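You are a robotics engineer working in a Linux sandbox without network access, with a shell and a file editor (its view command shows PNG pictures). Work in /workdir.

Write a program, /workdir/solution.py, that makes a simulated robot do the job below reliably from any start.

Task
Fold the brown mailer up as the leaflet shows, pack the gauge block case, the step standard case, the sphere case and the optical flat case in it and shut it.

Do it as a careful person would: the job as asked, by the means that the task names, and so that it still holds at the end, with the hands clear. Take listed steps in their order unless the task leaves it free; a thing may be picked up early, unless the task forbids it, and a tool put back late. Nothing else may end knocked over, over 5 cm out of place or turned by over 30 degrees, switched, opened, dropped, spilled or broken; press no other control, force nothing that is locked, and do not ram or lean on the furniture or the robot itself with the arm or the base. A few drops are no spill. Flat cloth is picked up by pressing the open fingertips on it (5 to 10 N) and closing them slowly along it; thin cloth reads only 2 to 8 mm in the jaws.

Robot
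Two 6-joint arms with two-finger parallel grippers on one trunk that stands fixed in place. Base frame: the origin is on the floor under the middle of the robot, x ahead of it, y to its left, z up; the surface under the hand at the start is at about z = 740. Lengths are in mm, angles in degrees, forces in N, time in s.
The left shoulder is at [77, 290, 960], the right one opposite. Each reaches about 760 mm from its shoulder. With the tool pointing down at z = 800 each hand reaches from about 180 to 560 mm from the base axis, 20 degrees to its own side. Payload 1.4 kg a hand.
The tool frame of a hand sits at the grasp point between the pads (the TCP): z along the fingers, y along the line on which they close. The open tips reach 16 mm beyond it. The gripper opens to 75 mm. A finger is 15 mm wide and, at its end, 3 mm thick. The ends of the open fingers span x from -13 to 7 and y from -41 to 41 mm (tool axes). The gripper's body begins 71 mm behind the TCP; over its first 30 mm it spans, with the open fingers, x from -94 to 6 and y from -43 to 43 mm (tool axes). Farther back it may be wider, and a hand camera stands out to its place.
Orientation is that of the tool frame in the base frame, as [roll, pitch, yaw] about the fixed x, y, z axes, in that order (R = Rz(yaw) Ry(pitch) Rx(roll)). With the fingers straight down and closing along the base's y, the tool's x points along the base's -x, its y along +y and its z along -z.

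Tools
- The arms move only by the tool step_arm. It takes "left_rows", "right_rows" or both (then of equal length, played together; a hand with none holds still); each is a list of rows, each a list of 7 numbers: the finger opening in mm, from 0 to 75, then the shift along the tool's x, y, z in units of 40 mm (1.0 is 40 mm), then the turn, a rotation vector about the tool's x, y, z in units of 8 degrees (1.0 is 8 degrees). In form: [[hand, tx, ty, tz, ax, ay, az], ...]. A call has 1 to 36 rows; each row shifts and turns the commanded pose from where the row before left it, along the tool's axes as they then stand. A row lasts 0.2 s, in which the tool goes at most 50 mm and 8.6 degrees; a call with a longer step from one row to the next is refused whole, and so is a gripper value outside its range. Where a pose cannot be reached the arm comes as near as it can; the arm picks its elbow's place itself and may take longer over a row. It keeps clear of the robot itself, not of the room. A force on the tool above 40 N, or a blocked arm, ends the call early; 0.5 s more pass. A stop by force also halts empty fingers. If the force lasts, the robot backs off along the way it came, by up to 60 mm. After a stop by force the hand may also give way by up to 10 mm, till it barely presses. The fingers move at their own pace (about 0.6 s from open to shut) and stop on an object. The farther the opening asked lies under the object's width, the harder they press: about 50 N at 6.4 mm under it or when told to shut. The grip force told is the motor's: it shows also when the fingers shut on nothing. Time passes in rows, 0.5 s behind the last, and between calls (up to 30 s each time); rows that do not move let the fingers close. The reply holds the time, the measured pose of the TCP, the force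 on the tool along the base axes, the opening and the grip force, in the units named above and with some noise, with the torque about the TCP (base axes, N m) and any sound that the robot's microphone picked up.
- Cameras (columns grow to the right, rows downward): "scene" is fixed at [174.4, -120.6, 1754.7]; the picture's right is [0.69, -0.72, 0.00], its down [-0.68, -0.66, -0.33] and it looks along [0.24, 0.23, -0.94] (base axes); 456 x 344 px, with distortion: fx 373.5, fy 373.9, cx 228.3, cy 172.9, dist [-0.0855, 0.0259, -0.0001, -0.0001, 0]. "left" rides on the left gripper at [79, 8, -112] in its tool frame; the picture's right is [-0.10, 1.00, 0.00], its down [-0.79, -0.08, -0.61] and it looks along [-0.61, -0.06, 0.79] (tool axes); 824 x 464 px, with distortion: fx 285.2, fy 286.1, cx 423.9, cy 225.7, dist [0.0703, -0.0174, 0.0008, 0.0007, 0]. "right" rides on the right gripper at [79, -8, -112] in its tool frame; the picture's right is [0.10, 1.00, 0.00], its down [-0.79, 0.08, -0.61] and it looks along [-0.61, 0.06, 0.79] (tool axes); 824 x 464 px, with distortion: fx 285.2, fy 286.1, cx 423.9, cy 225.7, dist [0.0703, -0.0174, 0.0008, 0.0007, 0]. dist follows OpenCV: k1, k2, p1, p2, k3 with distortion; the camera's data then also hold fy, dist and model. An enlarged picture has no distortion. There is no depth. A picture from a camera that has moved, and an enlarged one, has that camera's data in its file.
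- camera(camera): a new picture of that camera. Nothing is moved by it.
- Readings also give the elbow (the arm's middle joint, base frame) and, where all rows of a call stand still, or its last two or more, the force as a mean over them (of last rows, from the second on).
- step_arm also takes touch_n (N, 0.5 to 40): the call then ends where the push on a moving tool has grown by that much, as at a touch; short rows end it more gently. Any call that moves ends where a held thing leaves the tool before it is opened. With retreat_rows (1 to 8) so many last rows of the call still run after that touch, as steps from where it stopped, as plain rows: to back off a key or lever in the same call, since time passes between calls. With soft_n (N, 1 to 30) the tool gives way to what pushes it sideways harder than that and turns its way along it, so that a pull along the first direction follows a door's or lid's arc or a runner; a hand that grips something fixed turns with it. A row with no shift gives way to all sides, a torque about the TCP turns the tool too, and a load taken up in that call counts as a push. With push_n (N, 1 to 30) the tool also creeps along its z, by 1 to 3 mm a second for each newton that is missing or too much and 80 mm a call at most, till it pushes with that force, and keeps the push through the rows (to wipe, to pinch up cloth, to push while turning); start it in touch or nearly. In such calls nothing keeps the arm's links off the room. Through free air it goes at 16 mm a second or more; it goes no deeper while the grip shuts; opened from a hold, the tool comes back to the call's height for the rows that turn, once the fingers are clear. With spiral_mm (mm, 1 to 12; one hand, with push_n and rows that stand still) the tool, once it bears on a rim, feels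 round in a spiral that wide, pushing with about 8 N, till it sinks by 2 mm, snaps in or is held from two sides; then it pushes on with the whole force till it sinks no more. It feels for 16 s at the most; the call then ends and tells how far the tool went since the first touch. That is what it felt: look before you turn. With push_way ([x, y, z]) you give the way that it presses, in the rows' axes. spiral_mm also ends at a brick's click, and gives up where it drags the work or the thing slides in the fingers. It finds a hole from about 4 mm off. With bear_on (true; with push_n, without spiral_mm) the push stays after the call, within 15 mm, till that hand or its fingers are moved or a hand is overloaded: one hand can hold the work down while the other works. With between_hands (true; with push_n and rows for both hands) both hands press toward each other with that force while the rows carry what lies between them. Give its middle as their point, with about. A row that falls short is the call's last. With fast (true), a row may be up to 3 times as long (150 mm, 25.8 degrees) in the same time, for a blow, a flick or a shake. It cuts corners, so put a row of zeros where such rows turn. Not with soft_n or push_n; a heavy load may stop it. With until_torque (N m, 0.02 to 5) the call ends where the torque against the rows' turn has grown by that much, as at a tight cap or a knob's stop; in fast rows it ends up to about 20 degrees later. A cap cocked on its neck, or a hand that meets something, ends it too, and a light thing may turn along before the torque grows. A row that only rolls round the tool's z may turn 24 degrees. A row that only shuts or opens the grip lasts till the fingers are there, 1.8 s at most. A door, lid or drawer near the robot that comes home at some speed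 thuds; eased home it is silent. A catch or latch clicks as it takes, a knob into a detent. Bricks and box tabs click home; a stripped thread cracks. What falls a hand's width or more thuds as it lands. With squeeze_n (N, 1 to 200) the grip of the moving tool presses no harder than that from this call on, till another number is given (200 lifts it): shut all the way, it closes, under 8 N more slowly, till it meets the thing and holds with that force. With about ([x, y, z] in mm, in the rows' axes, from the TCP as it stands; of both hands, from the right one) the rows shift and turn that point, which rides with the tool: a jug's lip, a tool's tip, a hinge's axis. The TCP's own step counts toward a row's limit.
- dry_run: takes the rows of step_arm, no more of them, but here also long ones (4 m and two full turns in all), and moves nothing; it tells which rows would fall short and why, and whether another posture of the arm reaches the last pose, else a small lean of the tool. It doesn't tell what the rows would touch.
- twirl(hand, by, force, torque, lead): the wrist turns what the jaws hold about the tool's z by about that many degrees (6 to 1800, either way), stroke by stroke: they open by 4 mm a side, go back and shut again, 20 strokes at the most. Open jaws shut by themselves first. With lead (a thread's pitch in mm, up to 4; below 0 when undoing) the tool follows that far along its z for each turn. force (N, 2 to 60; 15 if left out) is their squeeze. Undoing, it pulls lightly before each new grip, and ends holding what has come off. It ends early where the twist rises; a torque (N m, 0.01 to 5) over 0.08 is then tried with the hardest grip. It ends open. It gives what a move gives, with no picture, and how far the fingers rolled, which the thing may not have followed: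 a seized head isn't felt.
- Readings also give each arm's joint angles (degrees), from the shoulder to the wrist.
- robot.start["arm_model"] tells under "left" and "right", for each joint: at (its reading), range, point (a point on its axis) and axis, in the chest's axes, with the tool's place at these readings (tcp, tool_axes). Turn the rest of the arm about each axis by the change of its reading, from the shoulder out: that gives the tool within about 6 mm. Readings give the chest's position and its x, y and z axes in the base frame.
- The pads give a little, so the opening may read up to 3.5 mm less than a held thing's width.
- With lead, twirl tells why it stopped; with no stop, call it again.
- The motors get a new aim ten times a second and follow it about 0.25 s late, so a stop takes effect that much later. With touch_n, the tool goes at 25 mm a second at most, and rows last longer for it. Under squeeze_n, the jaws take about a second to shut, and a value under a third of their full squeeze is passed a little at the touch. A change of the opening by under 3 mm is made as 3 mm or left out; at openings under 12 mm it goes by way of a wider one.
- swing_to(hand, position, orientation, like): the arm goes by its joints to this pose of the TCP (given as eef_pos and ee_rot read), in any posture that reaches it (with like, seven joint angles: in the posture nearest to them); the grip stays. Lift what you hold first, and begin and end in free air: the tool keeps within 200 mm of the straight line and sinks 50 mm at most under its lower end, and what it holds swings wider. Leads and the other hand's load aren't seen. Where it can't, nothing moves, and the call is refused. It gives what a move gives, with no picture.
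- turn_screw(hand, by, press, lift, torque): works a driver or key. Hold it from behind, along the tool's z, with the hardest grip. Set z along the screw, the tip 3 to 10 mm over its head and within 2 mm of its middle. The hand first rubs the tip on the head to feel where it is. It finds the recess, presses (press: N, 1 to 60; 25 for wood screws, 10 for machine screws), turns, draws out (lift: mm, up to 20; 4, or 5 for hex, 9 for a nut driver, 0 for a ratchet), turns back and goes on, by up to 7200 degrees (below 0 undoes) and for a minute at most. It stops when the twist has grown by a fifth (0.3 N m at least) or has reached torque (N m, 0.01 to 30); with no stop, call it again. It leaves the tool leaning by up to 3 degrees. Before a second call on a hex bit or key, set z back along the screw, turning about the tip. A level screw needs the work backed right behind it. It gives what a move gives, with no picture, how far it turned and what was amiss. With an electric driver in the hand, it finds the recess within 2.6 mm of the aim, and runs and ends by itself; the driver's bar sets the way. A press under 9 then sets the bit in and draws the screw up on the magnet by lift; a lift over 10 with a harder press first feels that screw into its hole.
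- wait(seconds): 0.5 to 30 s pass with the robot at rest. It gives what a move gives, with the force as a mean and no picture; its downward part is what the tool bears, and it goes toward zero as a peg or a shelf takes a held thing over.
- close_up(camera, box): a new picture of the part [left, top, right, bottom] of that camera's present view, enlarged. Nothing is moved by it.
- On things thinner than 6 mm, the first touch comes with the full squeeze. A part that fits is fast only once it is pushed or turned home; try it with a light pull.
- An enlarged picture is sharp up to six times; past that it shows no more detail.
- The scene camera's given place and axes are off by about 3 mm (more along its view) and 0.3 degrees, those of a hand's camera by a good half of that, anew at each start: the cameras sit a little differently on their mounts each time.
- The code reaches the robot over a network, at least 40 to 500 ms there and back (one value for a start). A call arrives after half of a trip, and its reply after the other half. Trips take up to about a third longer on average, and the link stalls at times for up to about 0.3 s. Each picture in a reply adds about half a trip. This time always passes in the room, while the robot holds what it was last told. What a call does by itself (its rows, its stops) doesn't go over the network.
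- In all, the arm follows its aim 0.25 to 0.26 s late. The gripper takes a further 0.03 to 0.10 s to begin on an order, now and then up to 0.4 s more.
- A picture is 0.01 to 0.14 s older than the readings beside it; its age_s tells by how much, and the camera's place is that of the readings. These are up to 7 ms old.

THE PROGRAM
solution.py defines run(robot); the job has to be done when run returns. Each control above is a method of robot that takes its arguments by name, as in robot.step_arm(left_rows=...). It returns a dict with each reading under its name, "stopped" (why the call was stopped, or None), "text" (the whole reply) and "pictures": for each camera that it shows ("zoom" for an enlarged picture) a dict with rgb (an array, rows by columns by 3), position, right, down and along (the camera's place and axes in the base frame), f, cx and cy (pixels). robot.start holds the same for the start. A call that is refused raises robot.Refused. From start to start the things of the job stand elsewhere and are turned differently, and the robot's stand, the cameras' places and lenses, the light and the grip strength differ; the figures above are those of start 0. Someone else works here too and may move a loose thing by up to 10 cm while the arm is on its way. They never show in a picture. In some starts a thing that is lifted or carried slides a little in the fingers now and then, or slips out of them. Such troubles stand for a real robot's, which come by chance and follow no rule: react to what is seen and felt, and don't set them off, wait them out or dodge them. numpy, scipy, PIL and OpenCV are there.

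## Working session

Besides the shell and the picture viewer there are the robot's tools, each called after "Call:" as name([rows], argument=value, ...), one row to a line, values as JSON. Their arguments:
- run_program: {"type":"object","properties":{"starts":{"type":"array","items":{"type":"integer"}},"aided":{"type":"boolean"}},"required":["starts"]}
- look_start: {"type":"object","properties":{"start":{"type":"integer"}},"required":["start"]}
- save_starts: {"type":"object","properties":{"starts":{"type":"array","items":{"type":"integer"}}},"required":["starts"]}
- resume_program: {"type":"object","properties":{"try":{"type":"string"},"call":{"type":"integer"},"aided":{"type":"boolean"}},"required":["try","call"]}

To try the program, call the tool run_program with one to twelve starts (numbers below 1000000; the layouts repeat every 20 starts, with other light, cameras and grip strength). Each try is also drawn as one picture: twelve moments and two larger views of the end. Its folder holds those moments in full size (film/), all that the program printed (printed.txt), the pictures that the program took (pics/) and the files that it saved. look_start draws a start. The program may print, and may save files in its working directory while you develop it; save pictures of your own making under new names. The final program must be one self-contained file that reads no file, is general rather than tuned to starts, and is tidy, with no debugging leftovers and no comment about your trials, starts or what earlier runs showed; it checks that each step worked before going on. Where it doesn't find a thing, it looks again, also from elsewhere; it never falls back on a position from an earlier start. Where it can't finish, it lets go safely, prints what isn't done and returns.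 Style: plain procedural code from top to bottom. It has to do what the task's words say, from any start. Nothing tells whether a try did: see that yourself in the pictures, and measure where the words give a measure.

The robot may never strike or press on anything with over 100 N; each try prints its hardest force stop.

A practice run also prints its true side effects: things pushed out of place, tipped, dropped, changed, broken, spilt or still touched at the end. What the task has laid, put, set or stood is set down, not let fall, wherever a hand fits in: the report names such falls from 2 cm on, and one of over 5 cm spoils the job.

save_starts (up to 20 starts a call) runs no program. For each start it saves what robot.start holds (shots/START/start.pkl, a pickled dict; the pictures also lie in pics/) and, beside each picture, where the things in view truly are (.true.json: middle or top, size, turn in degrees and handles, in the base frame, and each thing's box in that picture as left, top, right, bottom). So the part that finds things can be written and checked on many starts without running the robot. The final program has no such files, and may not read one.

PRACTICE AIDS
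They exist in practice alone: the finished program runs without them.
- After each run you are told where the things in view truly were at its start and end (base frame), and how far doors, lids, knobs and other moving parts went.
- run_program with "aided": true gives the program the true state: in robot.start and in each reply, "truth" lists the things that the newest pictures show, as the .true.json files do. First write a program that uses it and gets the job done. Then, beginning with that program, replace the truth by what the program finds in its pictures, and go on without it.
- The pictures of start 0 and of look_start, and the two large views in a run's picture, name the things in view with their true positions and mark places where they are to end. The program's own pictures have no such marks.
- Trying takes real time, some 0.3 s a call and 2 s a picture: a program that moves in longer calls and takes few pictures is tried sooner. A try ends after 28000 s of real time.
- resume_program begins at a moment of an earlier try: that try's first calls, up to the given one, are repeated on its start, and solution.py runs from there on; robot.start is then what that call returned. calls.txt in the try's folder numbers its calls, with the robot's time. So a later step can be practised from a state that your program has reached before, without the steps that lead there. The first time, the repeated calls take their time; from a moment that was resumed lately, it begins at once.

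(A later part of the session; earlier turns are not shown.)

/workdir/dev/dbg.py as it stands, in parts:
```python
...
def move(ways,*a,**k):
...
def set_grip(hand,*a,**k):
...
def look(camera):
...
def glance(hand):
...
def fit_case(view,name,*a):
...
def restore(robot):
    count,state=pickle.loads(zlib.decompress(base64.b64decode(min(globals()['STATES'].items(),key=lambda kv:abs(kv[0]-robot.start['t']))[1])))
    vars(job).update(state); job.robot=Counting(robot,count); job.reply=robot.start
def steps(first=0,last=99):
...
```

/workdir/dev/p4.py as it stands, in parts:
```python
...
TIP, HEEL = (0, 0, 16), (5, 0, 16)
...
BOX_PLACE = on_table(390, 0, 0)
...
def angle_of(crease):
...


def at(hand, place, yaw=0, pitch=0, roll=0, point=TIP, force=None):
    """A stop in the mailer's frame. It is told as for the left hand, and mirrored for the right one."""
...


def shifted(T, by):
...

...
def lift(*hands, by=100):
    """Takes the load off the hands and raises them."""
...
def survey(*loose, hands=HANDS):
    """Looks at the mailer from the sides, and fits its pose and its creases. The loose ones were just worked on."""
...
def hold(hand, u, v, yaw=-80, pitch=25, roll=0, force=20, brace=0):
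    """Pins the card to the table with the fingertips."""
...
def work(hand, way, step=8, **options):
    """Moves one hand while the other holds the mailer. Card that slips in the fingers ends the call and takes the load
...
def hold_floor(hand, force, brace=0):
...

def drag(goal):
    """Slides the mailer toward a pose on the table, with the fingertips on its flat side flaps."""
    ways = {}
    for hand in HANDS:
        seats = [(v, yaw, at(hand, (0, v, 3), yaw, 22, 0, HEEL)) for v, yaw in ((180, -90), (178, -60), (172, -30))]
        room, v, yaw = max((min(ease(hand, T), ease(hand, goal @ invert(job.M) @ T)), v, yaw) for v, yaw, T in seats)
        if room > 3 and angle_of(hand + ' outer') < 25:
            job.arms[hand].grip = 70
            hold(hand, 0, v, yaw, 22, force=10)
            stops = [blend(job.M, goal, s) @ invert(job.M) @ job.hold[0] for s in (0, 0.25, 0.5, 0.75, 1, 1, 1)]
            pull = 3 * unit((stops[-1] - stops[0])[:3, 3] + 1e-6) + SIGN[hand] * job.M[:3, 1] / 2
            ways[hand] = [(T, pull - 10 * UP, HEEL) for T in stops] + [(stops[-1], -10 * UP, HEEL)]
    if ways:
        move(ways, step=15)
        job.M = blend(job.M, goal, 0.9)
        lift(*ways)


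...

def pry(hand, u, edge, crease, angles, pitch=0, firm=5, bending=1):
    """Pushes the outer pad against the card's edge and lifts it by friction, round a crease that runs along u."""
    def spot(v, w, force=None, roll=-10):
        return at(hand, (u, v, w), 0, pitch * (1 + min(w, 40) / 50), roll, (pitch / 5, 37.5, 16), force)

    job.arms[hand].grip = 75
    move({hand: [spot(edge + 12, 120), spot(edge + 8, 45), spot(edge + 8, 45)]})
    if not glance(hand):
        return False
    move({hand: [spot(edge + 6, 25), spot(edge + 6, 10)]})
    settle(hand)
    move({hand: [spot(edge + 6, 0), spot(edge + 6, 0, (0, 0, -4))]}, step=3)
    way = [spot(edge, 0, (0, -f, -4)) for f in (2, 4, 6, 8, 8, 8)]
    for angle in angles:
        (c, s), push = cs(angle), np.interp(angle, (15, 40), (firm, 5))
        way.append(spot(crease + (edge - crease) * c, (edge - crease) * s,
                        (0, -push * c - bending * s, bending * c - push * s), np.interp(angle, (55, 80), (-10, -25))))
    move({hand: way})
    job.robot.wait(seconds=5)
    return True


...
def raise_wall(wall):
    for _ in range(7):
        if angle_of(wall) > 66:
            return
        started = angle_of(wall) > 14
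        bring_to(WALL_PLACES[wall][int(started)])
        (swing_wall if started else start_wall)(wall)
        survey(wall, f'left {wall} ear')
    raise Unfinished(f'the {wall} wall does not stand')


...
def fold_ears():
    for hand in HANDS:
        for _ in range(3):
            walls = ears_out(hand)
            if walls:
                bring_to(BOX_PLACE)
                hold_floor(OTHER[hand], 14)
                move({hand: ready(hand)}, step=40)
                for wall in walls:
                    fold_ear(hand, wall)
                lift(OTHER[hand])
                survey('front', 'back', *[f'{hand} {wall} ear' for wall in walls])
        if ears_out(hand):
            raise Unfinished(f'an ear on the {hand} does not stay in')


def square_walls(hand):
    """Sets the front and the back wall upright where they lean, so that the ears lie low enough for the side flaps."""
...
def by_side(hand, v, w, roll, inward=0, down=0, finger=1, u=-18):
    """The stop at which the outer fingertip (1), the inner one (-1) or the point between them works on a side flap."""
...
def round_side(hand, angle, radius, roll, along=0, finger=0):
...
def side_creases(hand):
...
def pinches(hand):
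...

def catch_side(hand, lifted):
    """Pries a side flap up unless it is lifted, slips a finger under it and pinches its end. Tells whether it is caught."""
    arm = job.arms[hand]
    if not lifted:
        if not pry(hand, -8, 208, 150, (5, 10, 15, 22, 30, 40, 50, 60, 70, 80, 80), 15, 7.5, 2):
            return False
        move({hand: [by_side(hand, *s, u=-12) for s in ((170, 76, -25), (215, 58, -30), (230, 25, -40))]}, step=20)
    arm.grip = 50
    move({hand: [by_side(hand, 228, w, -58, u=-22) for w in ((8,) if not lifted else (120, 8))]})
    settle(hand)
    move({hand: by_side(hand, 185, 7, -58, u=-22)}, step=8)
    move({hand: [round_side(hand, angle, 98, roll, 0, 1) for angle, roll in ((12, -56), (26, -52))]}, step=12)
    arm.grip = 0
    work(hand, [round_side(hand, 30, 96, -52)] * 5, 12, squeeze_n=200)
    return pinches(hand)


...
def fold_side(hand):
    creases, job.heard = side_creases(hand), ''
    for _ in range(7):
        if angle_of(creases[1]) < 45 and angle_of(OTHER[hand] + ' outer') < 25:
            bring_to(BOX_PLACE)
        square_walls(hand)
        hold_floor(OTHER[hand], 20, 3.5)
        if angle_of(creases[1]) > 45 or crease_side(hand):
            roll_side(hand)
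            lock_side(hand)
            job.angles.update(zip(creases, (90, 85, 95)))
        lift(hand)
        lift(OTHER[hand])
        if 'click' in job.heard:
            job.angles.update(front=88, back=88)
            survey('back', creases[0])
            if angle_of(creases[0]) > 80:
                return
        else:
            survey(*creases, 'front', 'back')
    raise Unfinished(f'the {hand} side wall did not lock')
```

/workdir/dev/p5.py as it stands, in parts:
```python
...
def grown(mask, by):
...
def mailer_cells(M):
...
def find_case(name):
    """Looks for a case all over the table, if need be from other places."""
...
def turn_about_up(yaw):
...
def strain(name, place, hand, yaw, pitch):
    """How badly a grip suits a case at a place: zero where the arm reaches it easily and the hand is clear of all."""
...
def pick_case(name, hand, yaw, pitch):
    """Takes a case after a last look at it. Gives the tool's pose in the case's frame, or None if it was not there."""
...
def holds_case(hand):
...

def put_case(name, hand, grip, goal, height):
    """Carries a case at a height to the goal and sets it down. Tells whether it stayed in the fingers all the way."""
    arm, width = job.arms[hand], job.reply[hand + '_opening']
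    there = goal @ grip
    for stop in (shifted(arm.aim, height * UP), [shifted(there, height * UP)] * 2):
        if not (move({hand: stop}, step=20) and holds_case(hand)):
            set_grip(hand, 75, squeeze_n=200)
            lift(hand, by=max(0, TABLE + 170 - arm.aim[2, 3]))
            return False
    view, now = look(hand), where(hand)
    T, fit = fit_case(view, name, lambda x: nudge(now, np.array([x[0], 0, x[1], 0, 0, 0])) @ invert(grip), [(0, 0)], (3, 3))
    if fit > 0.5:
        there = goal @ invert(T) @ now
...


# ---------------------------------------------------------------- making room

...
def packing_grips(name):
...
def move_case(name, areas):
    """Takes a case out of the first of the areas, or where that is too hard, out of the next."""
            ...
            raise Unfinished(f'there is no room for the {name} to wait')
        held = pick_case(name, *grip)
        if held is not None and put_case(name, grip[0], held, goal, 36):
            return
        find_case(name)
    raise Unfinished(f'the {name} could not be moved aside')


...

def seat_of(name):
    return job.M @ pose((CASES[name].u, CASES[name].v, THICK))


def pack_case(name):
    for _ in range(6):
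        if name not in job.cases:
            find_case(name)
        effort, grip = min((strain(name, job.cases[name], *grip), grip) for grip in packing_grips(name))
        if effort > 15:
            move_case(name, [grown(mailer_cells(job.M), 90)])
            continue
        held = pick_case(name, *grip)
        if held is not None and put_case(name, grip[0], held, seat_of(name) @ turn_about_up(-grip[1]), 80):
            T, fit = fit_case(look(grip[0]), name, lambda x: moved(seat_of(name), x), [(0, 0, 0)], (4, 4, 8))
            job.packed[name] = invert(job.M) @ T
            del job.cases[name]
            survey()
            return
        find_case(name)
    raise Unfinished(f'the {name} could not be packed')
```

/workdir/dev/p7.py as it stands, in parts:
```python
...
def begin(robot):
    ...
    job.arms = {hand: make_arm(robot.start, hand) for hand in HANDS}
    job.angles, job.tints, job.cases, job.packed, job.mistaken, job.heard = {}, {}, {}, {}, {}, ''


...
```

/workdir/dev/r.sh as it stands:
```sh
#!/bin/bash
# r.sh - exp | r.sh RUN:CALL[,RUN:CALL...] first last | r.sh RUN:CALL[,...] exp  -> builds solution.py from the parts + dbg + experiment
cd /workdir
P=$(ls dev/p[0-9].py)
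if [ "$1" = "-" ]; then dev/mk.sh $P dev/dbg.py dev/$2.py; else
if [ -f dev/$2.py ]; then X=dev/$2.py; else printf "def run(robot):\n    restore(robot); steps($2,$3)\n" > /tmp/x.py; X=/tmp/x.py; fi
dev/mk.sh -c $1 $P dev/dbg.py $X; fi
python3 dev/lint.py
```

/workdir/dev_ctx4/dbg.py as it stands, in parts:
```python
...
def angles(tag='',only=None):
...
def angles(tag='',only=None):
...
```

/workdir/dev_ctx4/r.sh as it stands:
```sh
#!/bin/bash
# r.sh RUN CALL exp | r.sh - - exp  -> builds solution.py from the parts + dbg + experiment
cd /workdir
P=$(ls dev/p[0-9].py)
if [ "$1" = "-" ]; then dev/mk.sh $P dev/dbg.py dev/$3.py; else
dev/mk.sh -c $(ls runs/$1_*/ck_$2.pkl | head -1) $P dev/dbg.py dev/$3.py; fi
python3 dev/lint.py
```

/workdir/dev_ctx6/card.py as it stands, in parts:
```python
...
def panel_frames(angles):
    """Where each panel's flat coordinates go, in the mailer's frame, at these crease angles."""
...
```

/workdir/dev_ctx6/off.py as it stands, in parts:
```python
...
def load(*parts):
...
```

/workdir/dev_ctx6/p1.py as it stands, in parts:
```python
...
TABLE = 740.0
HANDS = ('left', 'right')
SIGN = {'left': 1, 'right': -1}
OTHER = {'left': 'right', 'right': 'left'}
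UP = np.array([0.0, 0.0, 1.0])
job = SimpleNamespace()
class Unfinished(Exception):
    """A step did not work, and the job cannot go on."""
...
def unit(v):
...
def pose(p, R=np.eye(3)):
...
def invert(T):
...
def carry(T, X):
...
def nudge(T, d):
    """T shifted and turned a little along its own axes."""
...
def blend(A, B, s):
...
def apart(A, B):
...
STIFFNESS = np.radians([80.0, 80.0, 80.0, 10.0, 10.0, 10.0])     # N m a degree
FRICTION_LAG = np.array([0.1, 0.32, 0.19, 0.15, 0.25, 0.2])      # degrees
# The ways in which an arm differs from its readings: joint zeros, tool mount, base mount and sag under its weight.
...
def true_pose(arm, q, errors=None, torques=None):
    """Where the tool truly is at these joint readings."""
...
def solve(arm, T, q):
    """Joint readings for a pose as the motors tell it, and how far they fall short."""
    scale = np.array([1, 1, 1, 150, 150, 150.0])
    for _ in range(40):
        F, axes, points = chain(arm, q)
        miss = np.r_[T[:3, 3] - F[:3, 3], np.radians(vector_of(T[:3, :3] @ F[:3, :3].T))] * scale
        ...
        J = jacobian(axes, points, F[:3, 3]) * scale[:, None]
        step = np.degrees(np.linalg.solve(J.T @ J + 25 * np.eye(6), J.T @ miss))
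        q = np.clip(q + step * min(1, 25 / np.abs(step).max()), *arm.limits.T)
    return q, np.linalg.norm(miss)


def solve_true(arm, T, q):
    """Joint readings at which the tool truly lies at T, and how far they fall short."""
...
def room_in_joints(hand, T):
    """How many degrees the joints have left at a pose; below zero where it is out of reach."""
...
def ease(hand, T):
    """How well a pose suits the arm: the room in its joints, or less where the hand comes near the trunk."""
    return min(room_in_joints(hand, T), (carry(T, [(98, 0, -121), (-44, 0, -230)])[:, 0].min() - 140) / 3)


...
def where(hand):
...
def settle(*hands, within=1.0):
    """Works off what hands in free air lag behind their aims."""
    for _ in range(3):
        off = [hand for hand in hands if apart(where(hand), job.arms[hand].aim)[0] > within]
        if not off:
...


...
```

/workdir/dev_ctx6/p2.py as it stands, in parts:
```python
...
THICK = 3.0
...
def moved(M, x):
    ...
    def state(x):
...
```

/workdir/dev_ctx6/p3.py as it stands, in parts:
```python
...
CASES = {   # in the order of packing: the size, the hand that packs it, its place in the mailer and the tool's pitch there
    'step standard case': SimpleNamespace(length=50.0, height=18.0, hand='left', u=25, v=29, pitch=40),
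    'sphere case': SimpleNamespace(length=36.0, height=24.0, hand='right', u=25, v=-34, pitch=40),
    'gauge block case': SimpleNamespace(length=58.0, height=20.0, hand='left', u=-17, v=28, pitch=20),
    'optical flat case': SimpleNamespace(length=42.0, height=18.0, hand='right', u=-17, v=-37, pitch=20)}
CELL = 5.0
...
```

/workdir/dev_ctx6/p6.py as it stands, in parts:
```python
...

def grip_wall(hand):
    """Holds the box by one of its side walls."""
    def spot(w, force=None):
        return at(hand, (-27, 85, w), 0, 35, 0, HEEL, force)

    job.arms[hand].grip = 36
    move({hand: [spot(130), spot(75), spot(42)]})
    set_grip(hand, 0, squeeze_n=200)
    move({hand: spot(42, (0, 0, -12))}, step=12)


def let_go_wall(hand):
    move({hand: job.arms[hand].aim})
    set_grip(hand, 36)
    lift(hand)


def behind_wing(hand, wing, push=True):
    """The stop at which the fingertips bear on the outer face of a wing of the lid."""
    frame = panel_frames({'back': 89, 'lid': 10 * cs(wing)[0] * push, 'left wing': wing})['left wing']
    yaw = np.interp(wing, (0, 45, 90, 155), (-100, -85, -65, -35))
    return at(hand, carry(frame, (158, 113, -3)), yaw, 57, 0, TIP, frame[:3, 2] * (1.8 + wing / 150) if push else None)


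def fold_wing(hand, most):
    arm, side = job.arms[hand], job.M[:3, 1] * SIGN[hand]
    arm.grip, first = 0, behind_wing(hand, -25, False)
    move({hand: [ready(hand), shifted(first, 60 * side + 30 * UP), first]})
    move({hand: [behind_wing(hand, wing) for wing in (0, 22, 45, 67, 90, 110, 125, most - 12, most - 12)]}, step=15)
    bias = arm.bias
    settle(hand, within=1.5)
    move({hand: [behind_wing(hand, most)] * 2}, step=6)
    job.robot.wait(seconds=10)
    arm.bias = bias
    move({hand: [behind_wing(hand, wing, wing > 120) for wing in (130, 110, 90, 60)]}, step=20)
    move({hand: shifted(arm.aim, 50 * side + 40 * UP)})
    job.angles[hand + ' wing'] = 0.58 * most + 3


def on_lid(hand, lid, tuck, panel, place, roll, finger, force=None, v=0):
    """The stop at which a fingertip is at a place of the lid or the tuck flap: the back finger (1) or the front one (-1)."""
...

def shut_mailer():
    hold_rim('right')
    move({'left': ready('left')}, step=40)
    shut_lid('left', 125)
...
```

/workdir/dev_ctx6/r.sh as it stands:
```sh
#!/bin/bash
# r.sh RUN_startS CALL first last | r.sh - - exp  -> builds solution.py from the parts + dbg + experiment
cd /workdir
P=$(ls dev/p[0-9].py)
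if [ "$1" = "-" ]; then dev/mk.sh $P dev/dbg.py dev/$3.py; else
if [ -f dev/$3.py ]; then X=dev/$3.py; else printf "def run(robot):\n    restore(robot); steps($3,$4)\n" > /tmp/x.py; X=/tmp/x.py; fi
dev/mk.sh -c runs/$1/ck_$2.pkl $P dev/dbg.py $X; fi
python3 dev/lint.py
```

```bash
cd /workdir; python - <<'E'
s=open('dev/p1.py').read()
s=s.replace('''    scale = np.array([1, 1, 1, 150, 150, 150.0])
    for _ in range(40):
''','''    scale, low, high = np.array([1, 1, 1, 150, 150, 150.0]), np.maximum(arm.limits[:, 0], STRETCHED), arm.limits[:, 1]
    for _ in range(40):
''')
s=s.replace('''        step = np.degrees(np.linalg.solve(J.T @ J + 25 * np.eye(6), J.T @ miss))
        q = np.clip(q + step * min(1, 25 / np.abs(step).max()), *arm.limits.T)
    return q, np.linalg.norm(miss)
''','''        for _ in range(3):
            step = np.degrees(np.linalg.solve(J.T @ J + (25 + miss @ miss) * np.eye(6), J.T @ miss))
            J[:, (q <= low) & (step < 0) | (q >= high) & (step > 0)] = 0
        q = np.clip(q + step, low, high)
    return q, np.linalg.norm(miss)
''')
s=s.replace('''FRICTION_LAG =''','''STRETCHED = np.array([-180, -180, 24, -180, -180, -180])         # the elbow is never straightened further
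FRICTION_LAG =''')
s=s.replace('''    return min(room_in_joints(hand, T), (carry(T, [(98, 0, -121), (-44, 0, -230)])[:, 0].min() - 140) / 3)''',
'''    return min(room_in_joints(hand, T), *(carry(T, [(98, 0, -121), (-44, 0, -230)])[:, 0] - (155, 190)) / 3)''')
s=s.replace('''if apart(where(hand), job.arms[hand].aim)[0] > within]''','''if within < apart(where(hand), job.arms[hand].aim)[0] < 30]''')
open('dev/p1.py','w').write(s)

s=open('dev/p3.py').read()
s=s.replace("u=25, v=29","u=25, v=27").replace("u=25, v=-34","u=25, v=-33").replace("u=-17, v=28","u=-17, v=27").replace("u=-17, v=-37","u=-17, v=-36")
open('dev/p3.py','w').write(s)

s=open('dev/p4.py').read()
a=s.index('def catch_side'); 
s=s[:a]+'''def flap_end(hand):
    """How far out and how high the end of a side flap lies."""
    _, v, w = carry(panel_frames(job.angles)[hand + ' inner'], (0, SIGN[hand] * 208, 0))
    return abs(v), w


def catch_side(hand):
    """Pries a side flap up if it lies flat, slips a finger under it and pinches its end. Tells whether it is caught."""
    arm, flat = job.arms[hand], flap_end(hand)[1] < 14
    if flat:
        if not pry(hand, -8, 208, 150, (5, 10, 15, 22, 30, 40, 50, 60, 70, 80, 80), 15, 7.5, 2):
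            return False
        move({hand: [by_side(hand, *s, u=-12) for s in ((170, 76, -25), (215, 58, -30), (230, 25, -40))]}, step=20)
    arm.grip = 50
    move({hand: [by_side(hand, 228, w, -58, u=-22) for w in ((8,) if flat else (120, 8))]})
    settle(hand)
    move({hand: by_side(hand, 185, 7, -58, u=-22)}, step=8)
    move({hand: [round_side(hand, angle, 98, roll, 0, 1) for angle, roll in ((12, -56), (26, -52))]}, step=12)
    arm.grip = 0
    work(hand, [round_side(hand, 30, 96, -52)] * 5, 12, squeeze_n=200)
    return pinches(hand)


def crease_outer(hand):
    """Creases the outer wall by the pinched end of its flap."""
    work(hand, [round_side(hand, angle, 96, angle - 90, 2.5) for angle in (42, 60, 75, 85, 85)], 12)
    job.robot.wait(seconds=5)
    work(hand, [round_side(hand, angle, 96, angle - 87, along) for angle, along in ((65, 1.5), (50, 0), (50, 0))], 12)
    set_grip(hand, 75)
    job.angles[hand + ' outer'] = 48


def crease_top(hand):
    """Takes the flap by its root and creases the wall's top. Tells whether the flap stayed in the fingers."""
    arm, outer = job.arms[hand], angle_of(hand + ' outer')
    move({hand: round_side(hand, outer, 55, outer - 84)}, step=12)
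    settle(hand)
    arm.grip = 0
    work(hand, [round_side(hand, outer, 55, outer - 84)] * 5, squeeze_n=200)
    if not pinches(hand):
        return False
    work(hand, [round_side(hand, 52, 55, -15, 1), round_side(hand, 50, 56, 0)], squeeze_n=25)
    work(hand, [round_side(hand, *s) for s in ((40, 57, 3, -1), (20, 58, 8, -3))])
    work(hand, [by_side(hand, *s, 0, 7, 0, -22) for s in ((146, 5, 12), (146.5, 4, 22), (146.5, 4, 22))], squeeze_n=200)
    job.robot.wait(seconds=10)
    creased, arm.grip = pinches(hand), 25
    work(hand, [by_side(hand, *s, finger=0) for s in ((145.5, 6, 15), (140, 40, 5), (135, 115, 0))], 15)
    job.angles.update(zip(side_creases(hand), (20, 55, 5)))
    return creased


def crease_side(hand):
    """Creases a side flap so that it will roll into a square wall. Tells whether that worked."""
    outer = angle_of(hand + ' outer')
    if outer > 32:
        job.arms[hand].grip = 75
        move({hand: [shifted(round_side(hand, outer, 140, outer - 84), w * UP) for w in (40, 0)]})
    elif catch_side(hand):
        crease_outer(hand)
    else:
        return False
    return crease_top(hand)


def roll_side(hand):
    """Stands the outer wall up and rolls the flap over the ears into the box. Tells whether the fingers got down."""
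    arm = job.arms[hand]
    arm.grip = 55
    move({hand: [by_side(hand, *s, -1) for s in ((175, 110, -30, 0, 0), (160, 76, -40, 0, 0), (120, 76, -40, 1, 0),
                                                 (90, 78, -40, 1.5, 0.5))]}, step=15)
    for v, w, roll, arm.grip, inward, down in ((116, 40, -40, 50, 2, 0.5), (100, 46, -40, 42, 2.5, 1), (89.7, 46, -40, 35, 2.5, 1),
                                               (89.7, 37, -36, 31, 2.5, 3), (89.7, 28, -20, 28, 2.5, 5), (89.7, 16, 0, 25, 2.5, 5)):
        work(hand, by_side(hand, v, w, roll, inward, down))
    return apart(where(hand), arm.aim)[0] < 14


def lock_side(hand):
    """Pinches a rolled wall flat and presses its tabs into their slots, till they click."""
    def pinch(down, squeeze):
        work(hand, [by_side(hand, 84.8, 15, 0, 0, down, 0)] * 5, squeeze_n=squeeze)

    for squeeze, down in ((10, 20), (12, 24), (14, 28)):
        job.arms[hand].grip = 0
        pinch(0, 200)
        if not 6 < job.reply[hand + '_opening'] < 14:
            return
        for step in ((-7, 200), (0, 200), (0, squeeze), (down, squeeze), (0, squeeze)):
            pinch(*step)
        if job.heard.count('click') >= 2:
            return


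def fold_side(hand):
    creases, job.heard, creased = side_creases(hand), '', False
    for _ in range(7):
        bring_to(BOX_PLACE, 0 if flap_end(hand)[1] < 14 and flap_end(OTHER[hand])[0] > 190 else 15)
        square_walls(hand)
        hold_floor(OTHER[hand], 20, 3.5)
        creased = creased or crease_side(hand)
        if creased and roll_side(hand):
            lock_side(hand)
            job.angles.update(zip(creases, (90, 85, 95)))
        set_grip(hand, max(job.arms[hand].grip, 30), squeeze_n=200)
        lift(hand)
        lift(OTHER[hand])
        if 'click' in job.heard:
            job.angles.update(front=88, back=88)
            survey('back', creases[0])
            if angle_of(creases[0]) > 80:
                return
        else:
            survey(*creases, 'front', 'back')
    raise Unfinished(f'the {hand} side wall did not lock')
'''
# drag / bring_to
a=s.index('def drag(goal)'); b=s.index('def pry(')
s=s[:a]+'''def grip_wall(hand):
    """Holds the box by one of its side walls."""
    def spot(w, force=None):
        return at(hand, (-27, 85, w), 0, 35, 0, HEEL, force)

    job.arms[hand].grip = 36
    move({hand: [spot(130), spot(75), spot(42)]})
    set_grip(hand, 0, squeeze_n=200)
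    job.hold = spot(42, (0, 0, -12))
    move({hand: job.hold}, step=12)


def let_go_wall(hand):
    move({hand: job.arms[hand].aim})
    set_grip(hand, 36)
    lift(hand)


def drag(goal):
    """Slides the mailer toward a pose on the table, with the fingertips on its flat side flaps."""
    ways = {}
    for hand in HANDS:
        seats = [(u, v, yaw, at(hand, (u, v, 3), yaw, 22, 0, HEEL)) for u in (0, 12)
                 for v, yaw in ((180, -110), (180, -90), (178, -60), (172, -30))]
        room, u, v, yaw = max((min(ease(hand, T), ease(hand, goal @ invert(job.M) @ T)) - u / 3 - 3 * (yaw < -90), u, v, yaw)
                              for u, v, yaw, T in seats)
        if room > 0 and flap_end(hand)[0] > 190:
            job.arms[hand].grip = 70
            hold(hand, u, v, yaw, 22, force=10)
            stops = [blend(job.M, goal, s) @ invert(job.M) @ job.hold[0] for s in (0, 0.25, 0.5, 0.75, 1, 1, 1)]
            pull = 3 * unit((stops[-1] - stops[0])[:3, 3] + 1e-6) + SIGN[hand] * job.M[:3, 1] / 2
            ways[hand] = [(T, pull - 10 * UP, HEEL) for T in stops] + [(stops[-1], -10 * UP, HEEL)]
    if ways:
        move(ways, step=15)
        job.M = blend(job.M, goal, 0.9)
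        lift(*ways)


def shove(goal):
    """Slides the box to a pose on the table, by its right wall."""
    grip_wall('right')
    move({'right': [blend(job.M, goal, s) @ invert(job.M) @ job.hold[0] for s in (0, 0.5, 1, 1)]}, step=15)
    job.M = goal
    let_go_wall('right')


def bring_to(goal, slack=0):
    """Slides the mailer to where the arms can work on it."""
    for attempt in range(6):
        far, turned = apart(job.M, goal)
        if far < 9 + attempt + slack and turned < 2.5 + (attempt + slack) / 4:
            return
        if 'right' in job.locked:
            shove(goal)
        else:
            drag(blend(job.M, goal, 1 + min(0.12, 10 / far)))
        survey()
    if apart(job.M, goal)[0] > 25 + slack:
        raise Unfinished('the mailer does not slide')


'''+s[b:]
s=s.replace("bring_to(BOX_PLACE, 0 if flap_end(hand)[1] < 14 and flap_end(OTHER[hand])[0] > 190 else 15)","bring_to(BOX_PLACE, 12 if attempt or job.locked else 0)")
s=s.replace('''    for _ in range(7):
        bring_to(BOX_PLACE, 12''','''    for attempt in range(7):
        bring_to(BOX_PLACE, 12''')
s=s.replace('''            if angle_of(creases[0]) > 80:
                return
''','''            if angle_of(creases[0]) > 80:
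                job.locked.append(hand)
                return
''')
open('dev/p4.py','w').write(s)

s=open('dev/p6.py').read()
a=s.index('def grip_wall'); b=s.index('def behind_wing')
s=s[:a]+s[b:]
s=s.replace('''    for hand in HANDS:
        grip_wall(OTHER[hand])''','''    for hand in HANDS:
        bring_to(BOX_PLACE, 6)
        grip_wall(OTHER[hand])''')
s=s.replace('''def shut_mailer():
''','''def shut_mailer():
    bring_to(BOX_PLACE, 6)
''')
open('dev/p6.py','w').write(s)

s=open('dev/p7.py').read()
s=s.replace("job.mistaken, job.heard = {}, {}, {}, {}, {}, ''","job.mistaken, job.locked, job.heard = {}, {}, {}, {}, {}, [], ''")
open('dev/p7.py','w').write(s)

s=open('dev/p5.py').read()
a=s.index('def put_case'); b=s.index('# ---------------------------------------------------------------- making room')
s=s[:a]+'''def carry_case(hand, stops):
    """Takes the case in a hand through the stops. Tells whether it stayed in the fingers."""
    for stop in stops:
        if not move({hand: stop}, step=20) and holds_case(hand):
            move({hand: stop}, step=20)
        if not holds_case(hand):
            set_grip(hand, 75, squeeze_n=200)
            lift(hand, by=max(0, TABLE + 170 - job.arms[hand].aim[2, 3]))
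            return False
    return True


def put_case(name, hand, grip, goal, height):
    """Carries a case at a height to the goal and sets it down. Tells whether it stayed in the fingers all the way."""
    there, width = goal @ grip, job.reply[hand + '_opening']
    if not carry_case(hand, [[shifted(there, height * UP)] * 2]):
        return False
    view, now = look(hand), where(hand)
    T, fit = fit_case(view, name, lambda x: nudge(now, np.array([x[0], 0, x[1], 0, 0, 0])) @ invert(grip), [(0, 0)], (3, 3))
    if fit > 0.5:
        there = goal @ invert(T) @ now
    move({hand: shifted(there, min(height, 70) * UP)})
    settle(hand)
    move({hand: shifted(there, 10 * UP)}, step=10)
    settle(hand, within=1.5)
    move({hand: [there, (there, -3 * UP, TIP), (there, -3 * UP, TIP)]}, step=4)
    held = holds_case(hand)
    move({hand: (there, -1.5 * UP, TIP)})
    set_grip(hand, min(width + 8, 75), squeeze_n=200)
    move({hand: shifted(there, 40 * UP)}, step=10)
    move({hand: shifted(there, 110 * UP)})
    job.cases[name] = goal
    return held


'''+s[b:]
s=s.replace('''        held = pick_case(name, *grip)
        if held is not None and put_case(name, grip[0], held, goal, 36):
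            return
''','''        hand, held = grip[0], pick_case(name, *grip)
        if held is not None and carry_case(hand, [shifted(job.arms[hand].aim, 36 * UP)]) and put_case(name, hand, held, goal, 36):
            return
''')
a=s.index('def seat_of')
s=s[:a]+'''def seat_of(name):
    return job.M @ pose((CASES[name].u, CASES[name].v, THICK))


def in_box(T):
    u, v, _ = carry(invert(job.M), T[:3, 3])
    return abs(u) < 45 and abs(v) < 70


def put_in_box(name, hand, yaw, held):
    """Carries a case round the lid's wing and over the side wall, and sets it down in its seat."""
    def over(u, v, w):
        return job.M @ pose((u, v, w)) @ turn_about_up(-yaw) @ held

    case, side = CASES[name], SIGN[hand] * 215
    u, v, _ = carry(invert(job.M), job.cases[name][:3, 3])
    if not carry_case(hand, [[shifted(job.arms[hand].aim, 36 * UP), over(u, max(v, side, key=abs), 36), over(case.u - 15, side, 36)]]):
        return False
    if not glance(OTHER[hand]):
        survey(hands=(OTHER[hand],))
    return (carry_case(hand, [[over(case.u - 15, side, 60), over(case.u - 15, side * 0.75, 80), over(case.u - 15, case.v, 80)]])
            and put_case(name, hand, held, seat_of(name) @ turn_about_up(-yaw), 77))


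def pack_case(name):
    for _ in range(7):
        bring_to(BOX_PLACE, 12)
        if name not in job.cases:
            find_case(name)
        if in_box(job.cases[name]):
            job.packed[name] = invert(job.M) @ job.cases.pop(name)
            return
        effort, (hand, yaw, pitch) = min((strain(name, job.cases[name], *grip), grip) for grip in packing_grips(name))
        if effort > 15:
            move_case(name, [grown(mailer_cells(job.M), 90)])
        else:
            held = pick_case(name, hand, yaw, pitch)
            if held is not None and put_in_box(name, hand, yaw, held):
                job.cases[name], fit = fit_case(look(hand), name, lambda x: moved(seat_of(name), x), [(0, 0, 0)], (4, 4, 8))
            else:
                del job.cases[name]
        survey()
    raise Unfinished(f'the {name} could not be packed')
'''
open('dev/p5.py','w').write(s)

s=open('dev/dbg.py').read()
s=s.replace("vars(job).update(state); job.robot","job.locked=[h for h in HANDS if state['angles'].get(h+' outer',0)>80]; vars(job).update(state); job.robot")
open('dev/dbg.py','w').write(s)
E
cat > /tmp/a.py <<'E'
import sys; sys.path.insert(0,'/workdir/dev')
from replay import *
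import time
vars(job).update(pickle.load(open('runs/067_start3/ck_50.pkl','rb'))[1])
A=[a for a in pickle.load(open('runs/067_start3/aims.pkl','rb')) if a[0]==59 and not a[2]]
arm=job.arms['right']; q=np.array([16.5,27.3,67.5,68.5,94.9,13.8])
for a in A:
    T=a[3]; q,short=solve_true(arm,T,q); print(T[:3,3].round(),q.round(),round(short,1),true_pose(arm,q)[:3,3].round(), round(ease('right',T)))
# all aims of a long run: follow with the new solver
for run in ('067_start18','067_start7'):
    vars(job).update(pickle.load(open(sorted(glob.glob('runs/%s/ck_*.pkl'%run))[2],'rb'))[1])
    A=pickle.load(open('runs/%s/aims.pkl'%run,'rb')); Q={True:Q0,False:Q0}; bad=[]; t=time.time(); low={}
    for c,tag,left,T,g in A:
        h='left' if left else 'right'
        Q[left],short=solve_true(job.arms[h],T,Q[left])
        if short>0.5 and c>50: bad.append((c,h[0],round(short,1)))
    print(run,len(A),time.time()-t,bad[:20],len(bad))
    t=time.time(); n=0
    for c,tag,left,T,g in A[::7]:
        h='left' if left else 'right'; e=ease(h,T); n+=1
        if e<3: low[(tag,h)]=min(low.get((tag,h),9),round(e))
    print(low,(time.time()-t)/n)
E
python /tmp/a.py
```

```text
[ 492. -164.  968.] [19. 36. 58. 70. 95. 15.] 0.0 [ 492. -164.  968.] 18
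[ 515. -138.  950.] [21. 46. 44. 75. 95. 16.] 0.0 [ 515. -138.  950.] 13
[ 537. -111.  933.] [23. 59. 24. 82. 94. 17.] 3.6 [ 536. -112.  932.] -4
[ 537. -111.  893.] [23. 56. 39. 71. 94. 17.] 0.0 [ 537. -111.  893.] 17
[ 537. -111.  853.] [23. 55. 50. 61. 94. 17.] 0.0 [ 537. -111.  853.] 27
[ 537. -111.  853.] [23. 55. 50. 61. 94. 17.] 0.0 [ 537. -111.  853.] 27
067_start18 2987 16.09059762954712 [] 0
{} 0.011220842111306112
067_start7 6998 38.10539102554321 [(611, 'r', np.float64(12.8)), (611, 'r', np.float64(24.5)), (611, 'r', np.float64(20.2)), (611, 'r', np.float64(15.3)), (611, 'r', np.float64(10.0)), (611, 'r', np.float64(5.4)), (611, 'r', np.float64(0.6)), (698, 'r', np.float64(7.6)), (698, 'r', np.float64(19.1)), (698, 'r', np.float64(14.5)), (698, 'r', np.float64(9.3)), (698, 'r', np.float64(3.7)), (785, 'r', np.float64(1.1)), (785, 'r', np.float64(11.6)), (785, 'r', np.float64(7.9)), (785, 'r', np.float64(3.4)), (872, 'r', np.float64(10.0)), (872, 'r', np.float64(10.9)), (872, 'r', np.float64(11.6)), (872, 'r', np.float64(12.1))] 23
{('the right side wall', 'right'): -52, ('the right side wall', 'left'): 0} 0.008302732944488526
```

```bash
cd /workdir
dev/r.sh 067_start7:410 6 13
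```

```text
built 1809 lines
```

Call:
resume_program(try="067_start7", call=410, aided=true)

```text
start 7: the program ran to its end; ended at 1228 s after 238 calls; force stops 0; side effects: none; picture: runs/070_start7/film.png
truly, at the start (base frame, mm): brown mailer middle [309.0, 15.0, 741.0], turned -68.0 degrees; gauge block case middle [275.0, 268.0, 750.0], turned -159.0 degrees; brown mailer inside top [312.0, 16.0, 743.0], turned -68.0 degrees; step standard case middle [410.0, 301.0, 749.0], turned -40.0 degrees; sphere case middle [494.0, -179.0, 752.0], turned 74.0 degrees; optical flat case middle [297.0, -245.0, 749.0], turned 89.0 degrees; brown mailer left back ear middle [343.0, 146.0, 741.0], turned to 0.0 degrees (shut 90.0, open 0.0); brown mailer right front ear middle [274.0, -117.0, 741.0], turned to -0.0 degrees (shut 90.0, open 0.0); brown mailer right outer wall middle [353.0, -94.0, 741.0], turned to -0.0 degrees (shut 90.0, open 0.0); brown mailer right wall top middle [365.0, -124.0, 741.0], turned to 0.0 degrees (shut 90.0, open 0.0); brown mailer left lid wing middle [424.0, 168.0, 741.0], turned to 0.0 degrees (shut 90.0, open 0.0); brown mailer right inner wall middle [377.0, -153.0, 741.0], turned to 0.0 degrees (shut 90.0, open 0.0); brown mailer left outer wall middle [264.0, 124.0, 741.0], turned to -0.0 degrees (shut 90.0, open 0.0); brown mailer left wall top middle [252.0, 153.0, 741.0], turned to 0.0 degrees (shut 90.0, open 0.0); brown mailer back wall middle [386.0, 46.0, 741.0], turned to -0.0 degrees (shut 90.0, open 0.0); brown mailer left inner wall middle [240.0, 183.0, 741.0], turned to 0.0 degrees (shut 90.0, open 0.0)
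truly, at the end (base frame, mm): brown mailer middle [383.0, -5.0, 741.0], turned -92.0 degrees; gauge block case middle [367.0, 25.0, 753.0], turned -92.0 degrees; brown mailer inside top [387.0, -5.0, 743.0], turned -92.0 degrees; step standard case middle [413.0, 22.0, 752.0], turned -92.0 degrees; sphere case middle [409.0, -41.0, 755.0], turned 89.0 degrees; optical flat case middle [362.0, -40.0, 752.0], turned -92.0 degrees; brown mailer right lid wing middle [436.0, -105.0, 853.0], turned to 0.1 degrees (shut 90.0, open 0.0); brown mailer left lid wing middle [443.0, 91.0, 853.0], turned to -0.1 degrees (shut 90.0, open 0.0); brown mailer right wall top middle [380.0, -90.0, 800.0], turned to 82.0 degrees (shut 90.0, open 0.0); brown mailer left wall top middle [386.0, 80.0, 800.0], turned to 81.0 degrees (shut 90.0, open 0.0); brown mailer tuck flap middle [442.0, -7.0, 930.0], turned to -0.6 degrees (shut 90.0, open 0.0); brown mailer right back ear middle [411.0, -91.0, 769.0], turned to 89.5 degrees (shut 90.0, open 0.0); brown mailer right outer wall middle [380.0, -94.0, 771.0], turned to 89.6 degrees (shut 90.0, open 0.0); brown mailer left back ear middle [417.0, 79.0, 769.0], turned to 89.5 degrees (shut 90.0, open 0.0); brown mailer left outer wall middle [386.0, 83.0, 771.0], turned to 89.6 degrees (shut 90.0, open 0.0); brown mailer right inner wall middle [380.0, -87.0, 772.0], turned to 97.8 degrees (shut 90.0, open 0.0)
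truly, parts that move: brown mailer left back ear turns from 90 (shut) to 0 (open) degrees: 0 at the start, 0 to 90 on the way, 89.5 at the end; brown mailer right front ear turns from 90 (shut) to 0 (open) degrees: -0 at the start, -0 to 96.5 on the way, 89.5 at the end; brown mailer right outer wall turns from 90 (shut) to 0 (open) degrees: -0 at the start, -0.1 to 91.2 on the way, 89.6 at the end; brown mailer right wall top turns from 90 (shut) to 0 (open) degrees: 0 at the start, -0.3 to 108.5 on the way, 82 at the end; brown mailer left lid wing turns from 90 (shut) to 0 (open) degrees: 0 at the start, -0.1 to 0 on the way, -0.1 at the end; brown mailer right inner wall turns from 90 (shut) to 0 (open) degrees: 0 at the start, -8.4 to 111.4 on the way, 97.8 at the end; brown mailer left outer wall turns from 90 (shut) to 0 (open) degrees: -0 at the start, -0 to 90.4 on the way, 89.6 at the end; brown mailer left wall top turns from 90 (shut) to 0 (open) degrees: 0 at the start, 0 to 103.2 on the way, 81 at the end
FAILED 648 the mailer was lost from sight, or is out of shape 6@410 7@465 8@514 9@551 10@578 11@611
```

```bash
cd /workdir; grep -n "=====\|STOP\|HEARD\|NOTE\|FIT\|CASE" runs/070_start7/log.txt | cut -c1-250
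```

```text
1:===== 6 the right side wall call 410
41:HEARD 457 click, click
42:NOTE 457 right hand out of reach, approached as far as the arm can : row 9 (row 9: the arm would meet the robot's body; short by 9.0 mm and 2.0 degrees)
49:#465 FIT (383.7,-18.2,-4.8) true(379,-21,-5) dis 0.008 back=88~0 Rout=90~0[90] front=87~0 Rfrear=78~1[90] Rbaear=92~4[90] Lfrear=98~4[89] Lbaear=96~2 Rtop=86~4[82] Rinn=95~4[98] 0.8s
50:===== 7 the left side wall call 465
53:NOTE 468 right hand out of reach, approached as far as the arm can : row 5 (row 5: the arm would meet the robot's body; short by 16.0 mm and 3.0 degrees)
85:HEARD 506 click, click
90:NOTE 510 right hand out of reach, approached as far as the arm can : row 1 (row 1: the arm would meet the robot's body; short by 3.0 mm and 0.0 degrees)
93:#514 FIT (351.6,-75.7,7.4) true(347,-79,7) dis 0.000 back=89~0 Lout=91~0 Rout=91~0[90] front=90~0 Rfrear=85~1[90] Rbaear=91~4[90] Lfrear=100~4 Lbaear=95~4 Rtop=87~4[82] Rinn=95~4[97] Ltop=85~4[81] Linn=95~4 0.5s
94:===== 8 packing the step standard case call 514
97:NOTE 517 right hand out of reach, approached as far as the arm can : row 1 (row 1: the arm would meet the robot's body; short by 8.0 mm and 2.0 degrees)
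104:#525 FIT (390.6,-5.4,-0.8) true(385,-8,-1) dis 0.008 back=89~0 Lout=91~0[90] Rout=90~0[90] front=89~0 Rfrear=83~1[90] Rbaear=91~4[90] Lfrear=103~4 Lbaear=95~4 Rtop=88~4[82] Rinn=95~4[98] Ltop=86~4[81] Linn=95~4 0.5s
106:#527 CASE step s pick_case [530.5 312.5 740. ] -1 tilt 0 q 0.67 ([529.0, 310.0, 749.0], 0.0, 0)
114:#536 CASE step s put_case [418.3  23.7 815.8] -1 tilt 1 q 0.39 ([414.0, 20.0, 825.0], 0.0, 1)
122:#548 CASE step s pack_case [416.8  23.4 743. ] -2 tilt 0 q 0.49 ([414.0, 22.0, 752.0], -1.0, 0)
124:#551 FIT (389.3,-3.6,-1.8) true(384,-6,-1) dis 0.036 back=89~0 Lout=91~0[90] Rout=90~0[90] front=89~0 Rfrear=83~1[90] Rbaear=91~4 Lfrear=105~4[90] Lbaear=94~4 Rtop=90~3[82] Rinn=96~3[98] Ltop=87~4[81] Linn=95~4 0.5s
125:===== 9 packing the sphere case call 551
127:#553 CASE sphere pick_case [ 553.8 -222.4  740. ] 2 tilt 0 q 0.79 ([551.0, -225.0, 752.0], 179.0, 0)
135:#563 CASE sphere put_case [416.4 -37.9 815.7] -1 tilt 0 q 0.01 ([409.0, -40.0, 830.0], 179.0, 1)
143:#575 CASE sphere pack_case [414.1 -38.9 743. ] -3 tilt 0 q 0.31 ([410.0, -41.0, 755.0], 179.0, 0)
145:#578 FIT (389.1,-3.8,-1.7) true(384,-6,-1) dis 0.054 back=89~0 Lout=92~0[90] Rout=90~0[90] front=89~0 Rfrear=83~1[90] Rbaear=91~4 Lfrear=108~4[90] Lbaear=94~4 Rtop=91~3[82] Rinn=96~3[98] Ltop=87~4[81] Linn=95~4 0.4s
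146:===== 10 packing the gauge block case call 578
148:#580 CASE gauge  pick_case [536.9 233.7 740. ] 0 tilt 0 q 0.77 ([531.0, 231.0, 750.0], 0.0, 0)
156:#589 CASE gauge  put_case [372.1  26.1 815.2] -2 tilt 1 q 0.51 ([367.0, 23.0, 825.0], -2.0, 1)
164:#602 CASE gauge  pack_case [375.4  28.9 743. ] 6 tilt 0 q 0.60 ([367.0, 25.0, 753.0], -2.0, 0)
166:#605 FIT (387.9,-1.7,-2.3) true(383,-5,-2) dis 0.070 back=89~0 Lout=92~0[90] Rout=90~0[90] front=89~0 Rfrear=83~1[90] Rbaear=91~4 Lfrear=110~4[90] Lbaear=93~4 Rtop=92~3[82] Rinn=95~3 Ltop=88~4[81] Linn=95~4[98] 0.4s
167:#605 FIT (387.9,-1.7,-2.3) true(383,-5,-2) dis 0.070 back=89~0 Lout=92~0[90] Rout=90~0[90] front=89~0 Rfrear=82~1[90] Rbaear=91~4 Lfrear=110~4[90] Lbaear=93~4 Rtop=92~3[82] Rinn=95~3 Ltop=88~4[81] Linn=95~4[98] 0.4s
169:#608 FIT (388.1,-1.8,-2.4) true(383,-5,-2) dis 0.086 back=89~0 Lout=91~0[90] Rout=89~0[90] front=89~0 Rfrear=83~1 Rbaear=91~4[90] Lfrear=111~4 Lbaear=94~4 Rtop=92~3[82] Rinn=95~3[98] Ltop=88~4[81] Linn=95~4[98] 0.4s
170:#608 FIT (387.9,-1.8,-2.4) true(383,-5,-2) dis 0.085 back=89~0 Lout=91~0[90] Rout=89~0[90] front=89~0 Rfrear=83~1 Rbaear=80~1[90] Lfrear=132~10 Lbaear=63~2 Rtop=102~10[82] Rinn=84~11[98] Ltop=99~11[81] Linn=95~30[98] 1.8s
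172:#611 FIT (386.5,-1.4,-2.4) true(383,-5,-2) dis 0.082 back=89~0 Lout=91~0[90] Rout=89~0[90] front=90~0 Rfrear=84~1 Rbaear=91~4[90] Lfrear=108~4 Lbaear=94~4[90] Rtop=92~3[82] Rinn=95~3 Ltop=88~4[81] Linn=95~4[98] 0.3s
173:#611 FIT (386.3,-1.4,-2.3) true(383,-5,-2) dis 0.089 back=89~0 Lout=91~0[90] Rout=88~0[90] front=91~0 Rfrear=33~2 Rbaear=91~30[90] Lfrear=64~2 Lbaear=67~2[90] Rtop=105~10[82] Rinn=81~11 Ltop=100~11[81] Linn=95~30[98] 1.9s
174:===== 11 packing the optical flat case call 611
176:#613 CASE optica pick_case [ 534.8 -296.9  740. ] 1 tilt 0 q 0.90 ([530.0, -300.0, 749.0], 1.0, 0)
184:#625 CASE optica put_case [369.1 -38.3 816.4] -2 tilt 0 q 0.50 ([362.0, -39.0, 828.0], -2.0, 0)
192:#639 CASE optica pack_case [375.2 -38.4 743. ] -1 tilt 0 q 0.76 ([362.0, -40.0, 752.0], -2.0, 0)
194:#642 FIT (387.9,-2.4,-2.5) true(383,-5,-2) dis 0.126 back=89~0 Lout=91~0[90] Rout=90~0[90] front=89~0 Rfrear=35~3[90] Rbaear=91~4 Lfrear=63~2[90] Lbaear=65~2 Rtop=105~3[82] Rinn=81~3[98] Ltop=100~4[81] Linn=95~4 0.4s
195:#642 FIT (387.9,-2.5,-2.5) true(383,-5,-2) dis 0.126 back=89~0 Lout=91~0[90] Rout=90~0[90] front=89~0 Rfrear=35~3[90] Rbaear=91~4 Lfrear=64~2[90] Lbaear=65~2 Rtop=105~3[82] Rinn=81~3[98] Ltop=100~4[81] Linn=95~4 0.2s
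197:#645 FIT (387.8,-1.7,-2.3) true(383,-5,-2) dis 0.150 back=89~0 Lout=91~0[90] Rout=89~0[90] front=89~0 Rfrear=35~3 Rbaear=91~4[90] Lfrear=64~2 Lbaear=66~2 Rtop=105~3[82] Rinn=81~3[98] Ltop=100~4[81] Linn=95~4[98] 0.2s
198:#645 FIT (387.9,-1.5,-2.3) true(383,-5,-2) dis 0.144 back=89~0 Lout=91~0[90] Rout=89~0[90] front=89~0 Rfrear=82~1 Rbaear=83~1[90] Lfrear=63~2 Lbaear=65~2 Rtop=104~10[82] Rinn=82~11[98] Ltop=100~12[81] Linn=95~30[98] 1.1s
200:#648 FIT (386.8,-1.5,-2.4) true(383,-5,-2) dis 0.155 back=89~0 Lout=91~0[90] Rout=89~0[90] front=90~0 Rfrear=41~1 Rbaear=91~4[90] Lfrear=62~2 Lbaear=66~2[90] Rtop=105~3[82] Rinn=81~3[98] Ltop=100~4[81] Linn=95~4 0.3s
201:#648 FIT (386.9,-1.5,-2.4) true(383,-5,-2) dis 0.152 back=89~0 Lout=91~0[90] Rout=89~0[90] front=90~0 Rfrear=84~1 Rbaear=60~1[90] Lfrear=60~1 Lbaear=66~2[90] Rtop=105~9[82] Rinn=82~10[98] Ltop=101~10[81] Linn=95~30 1.2s
```

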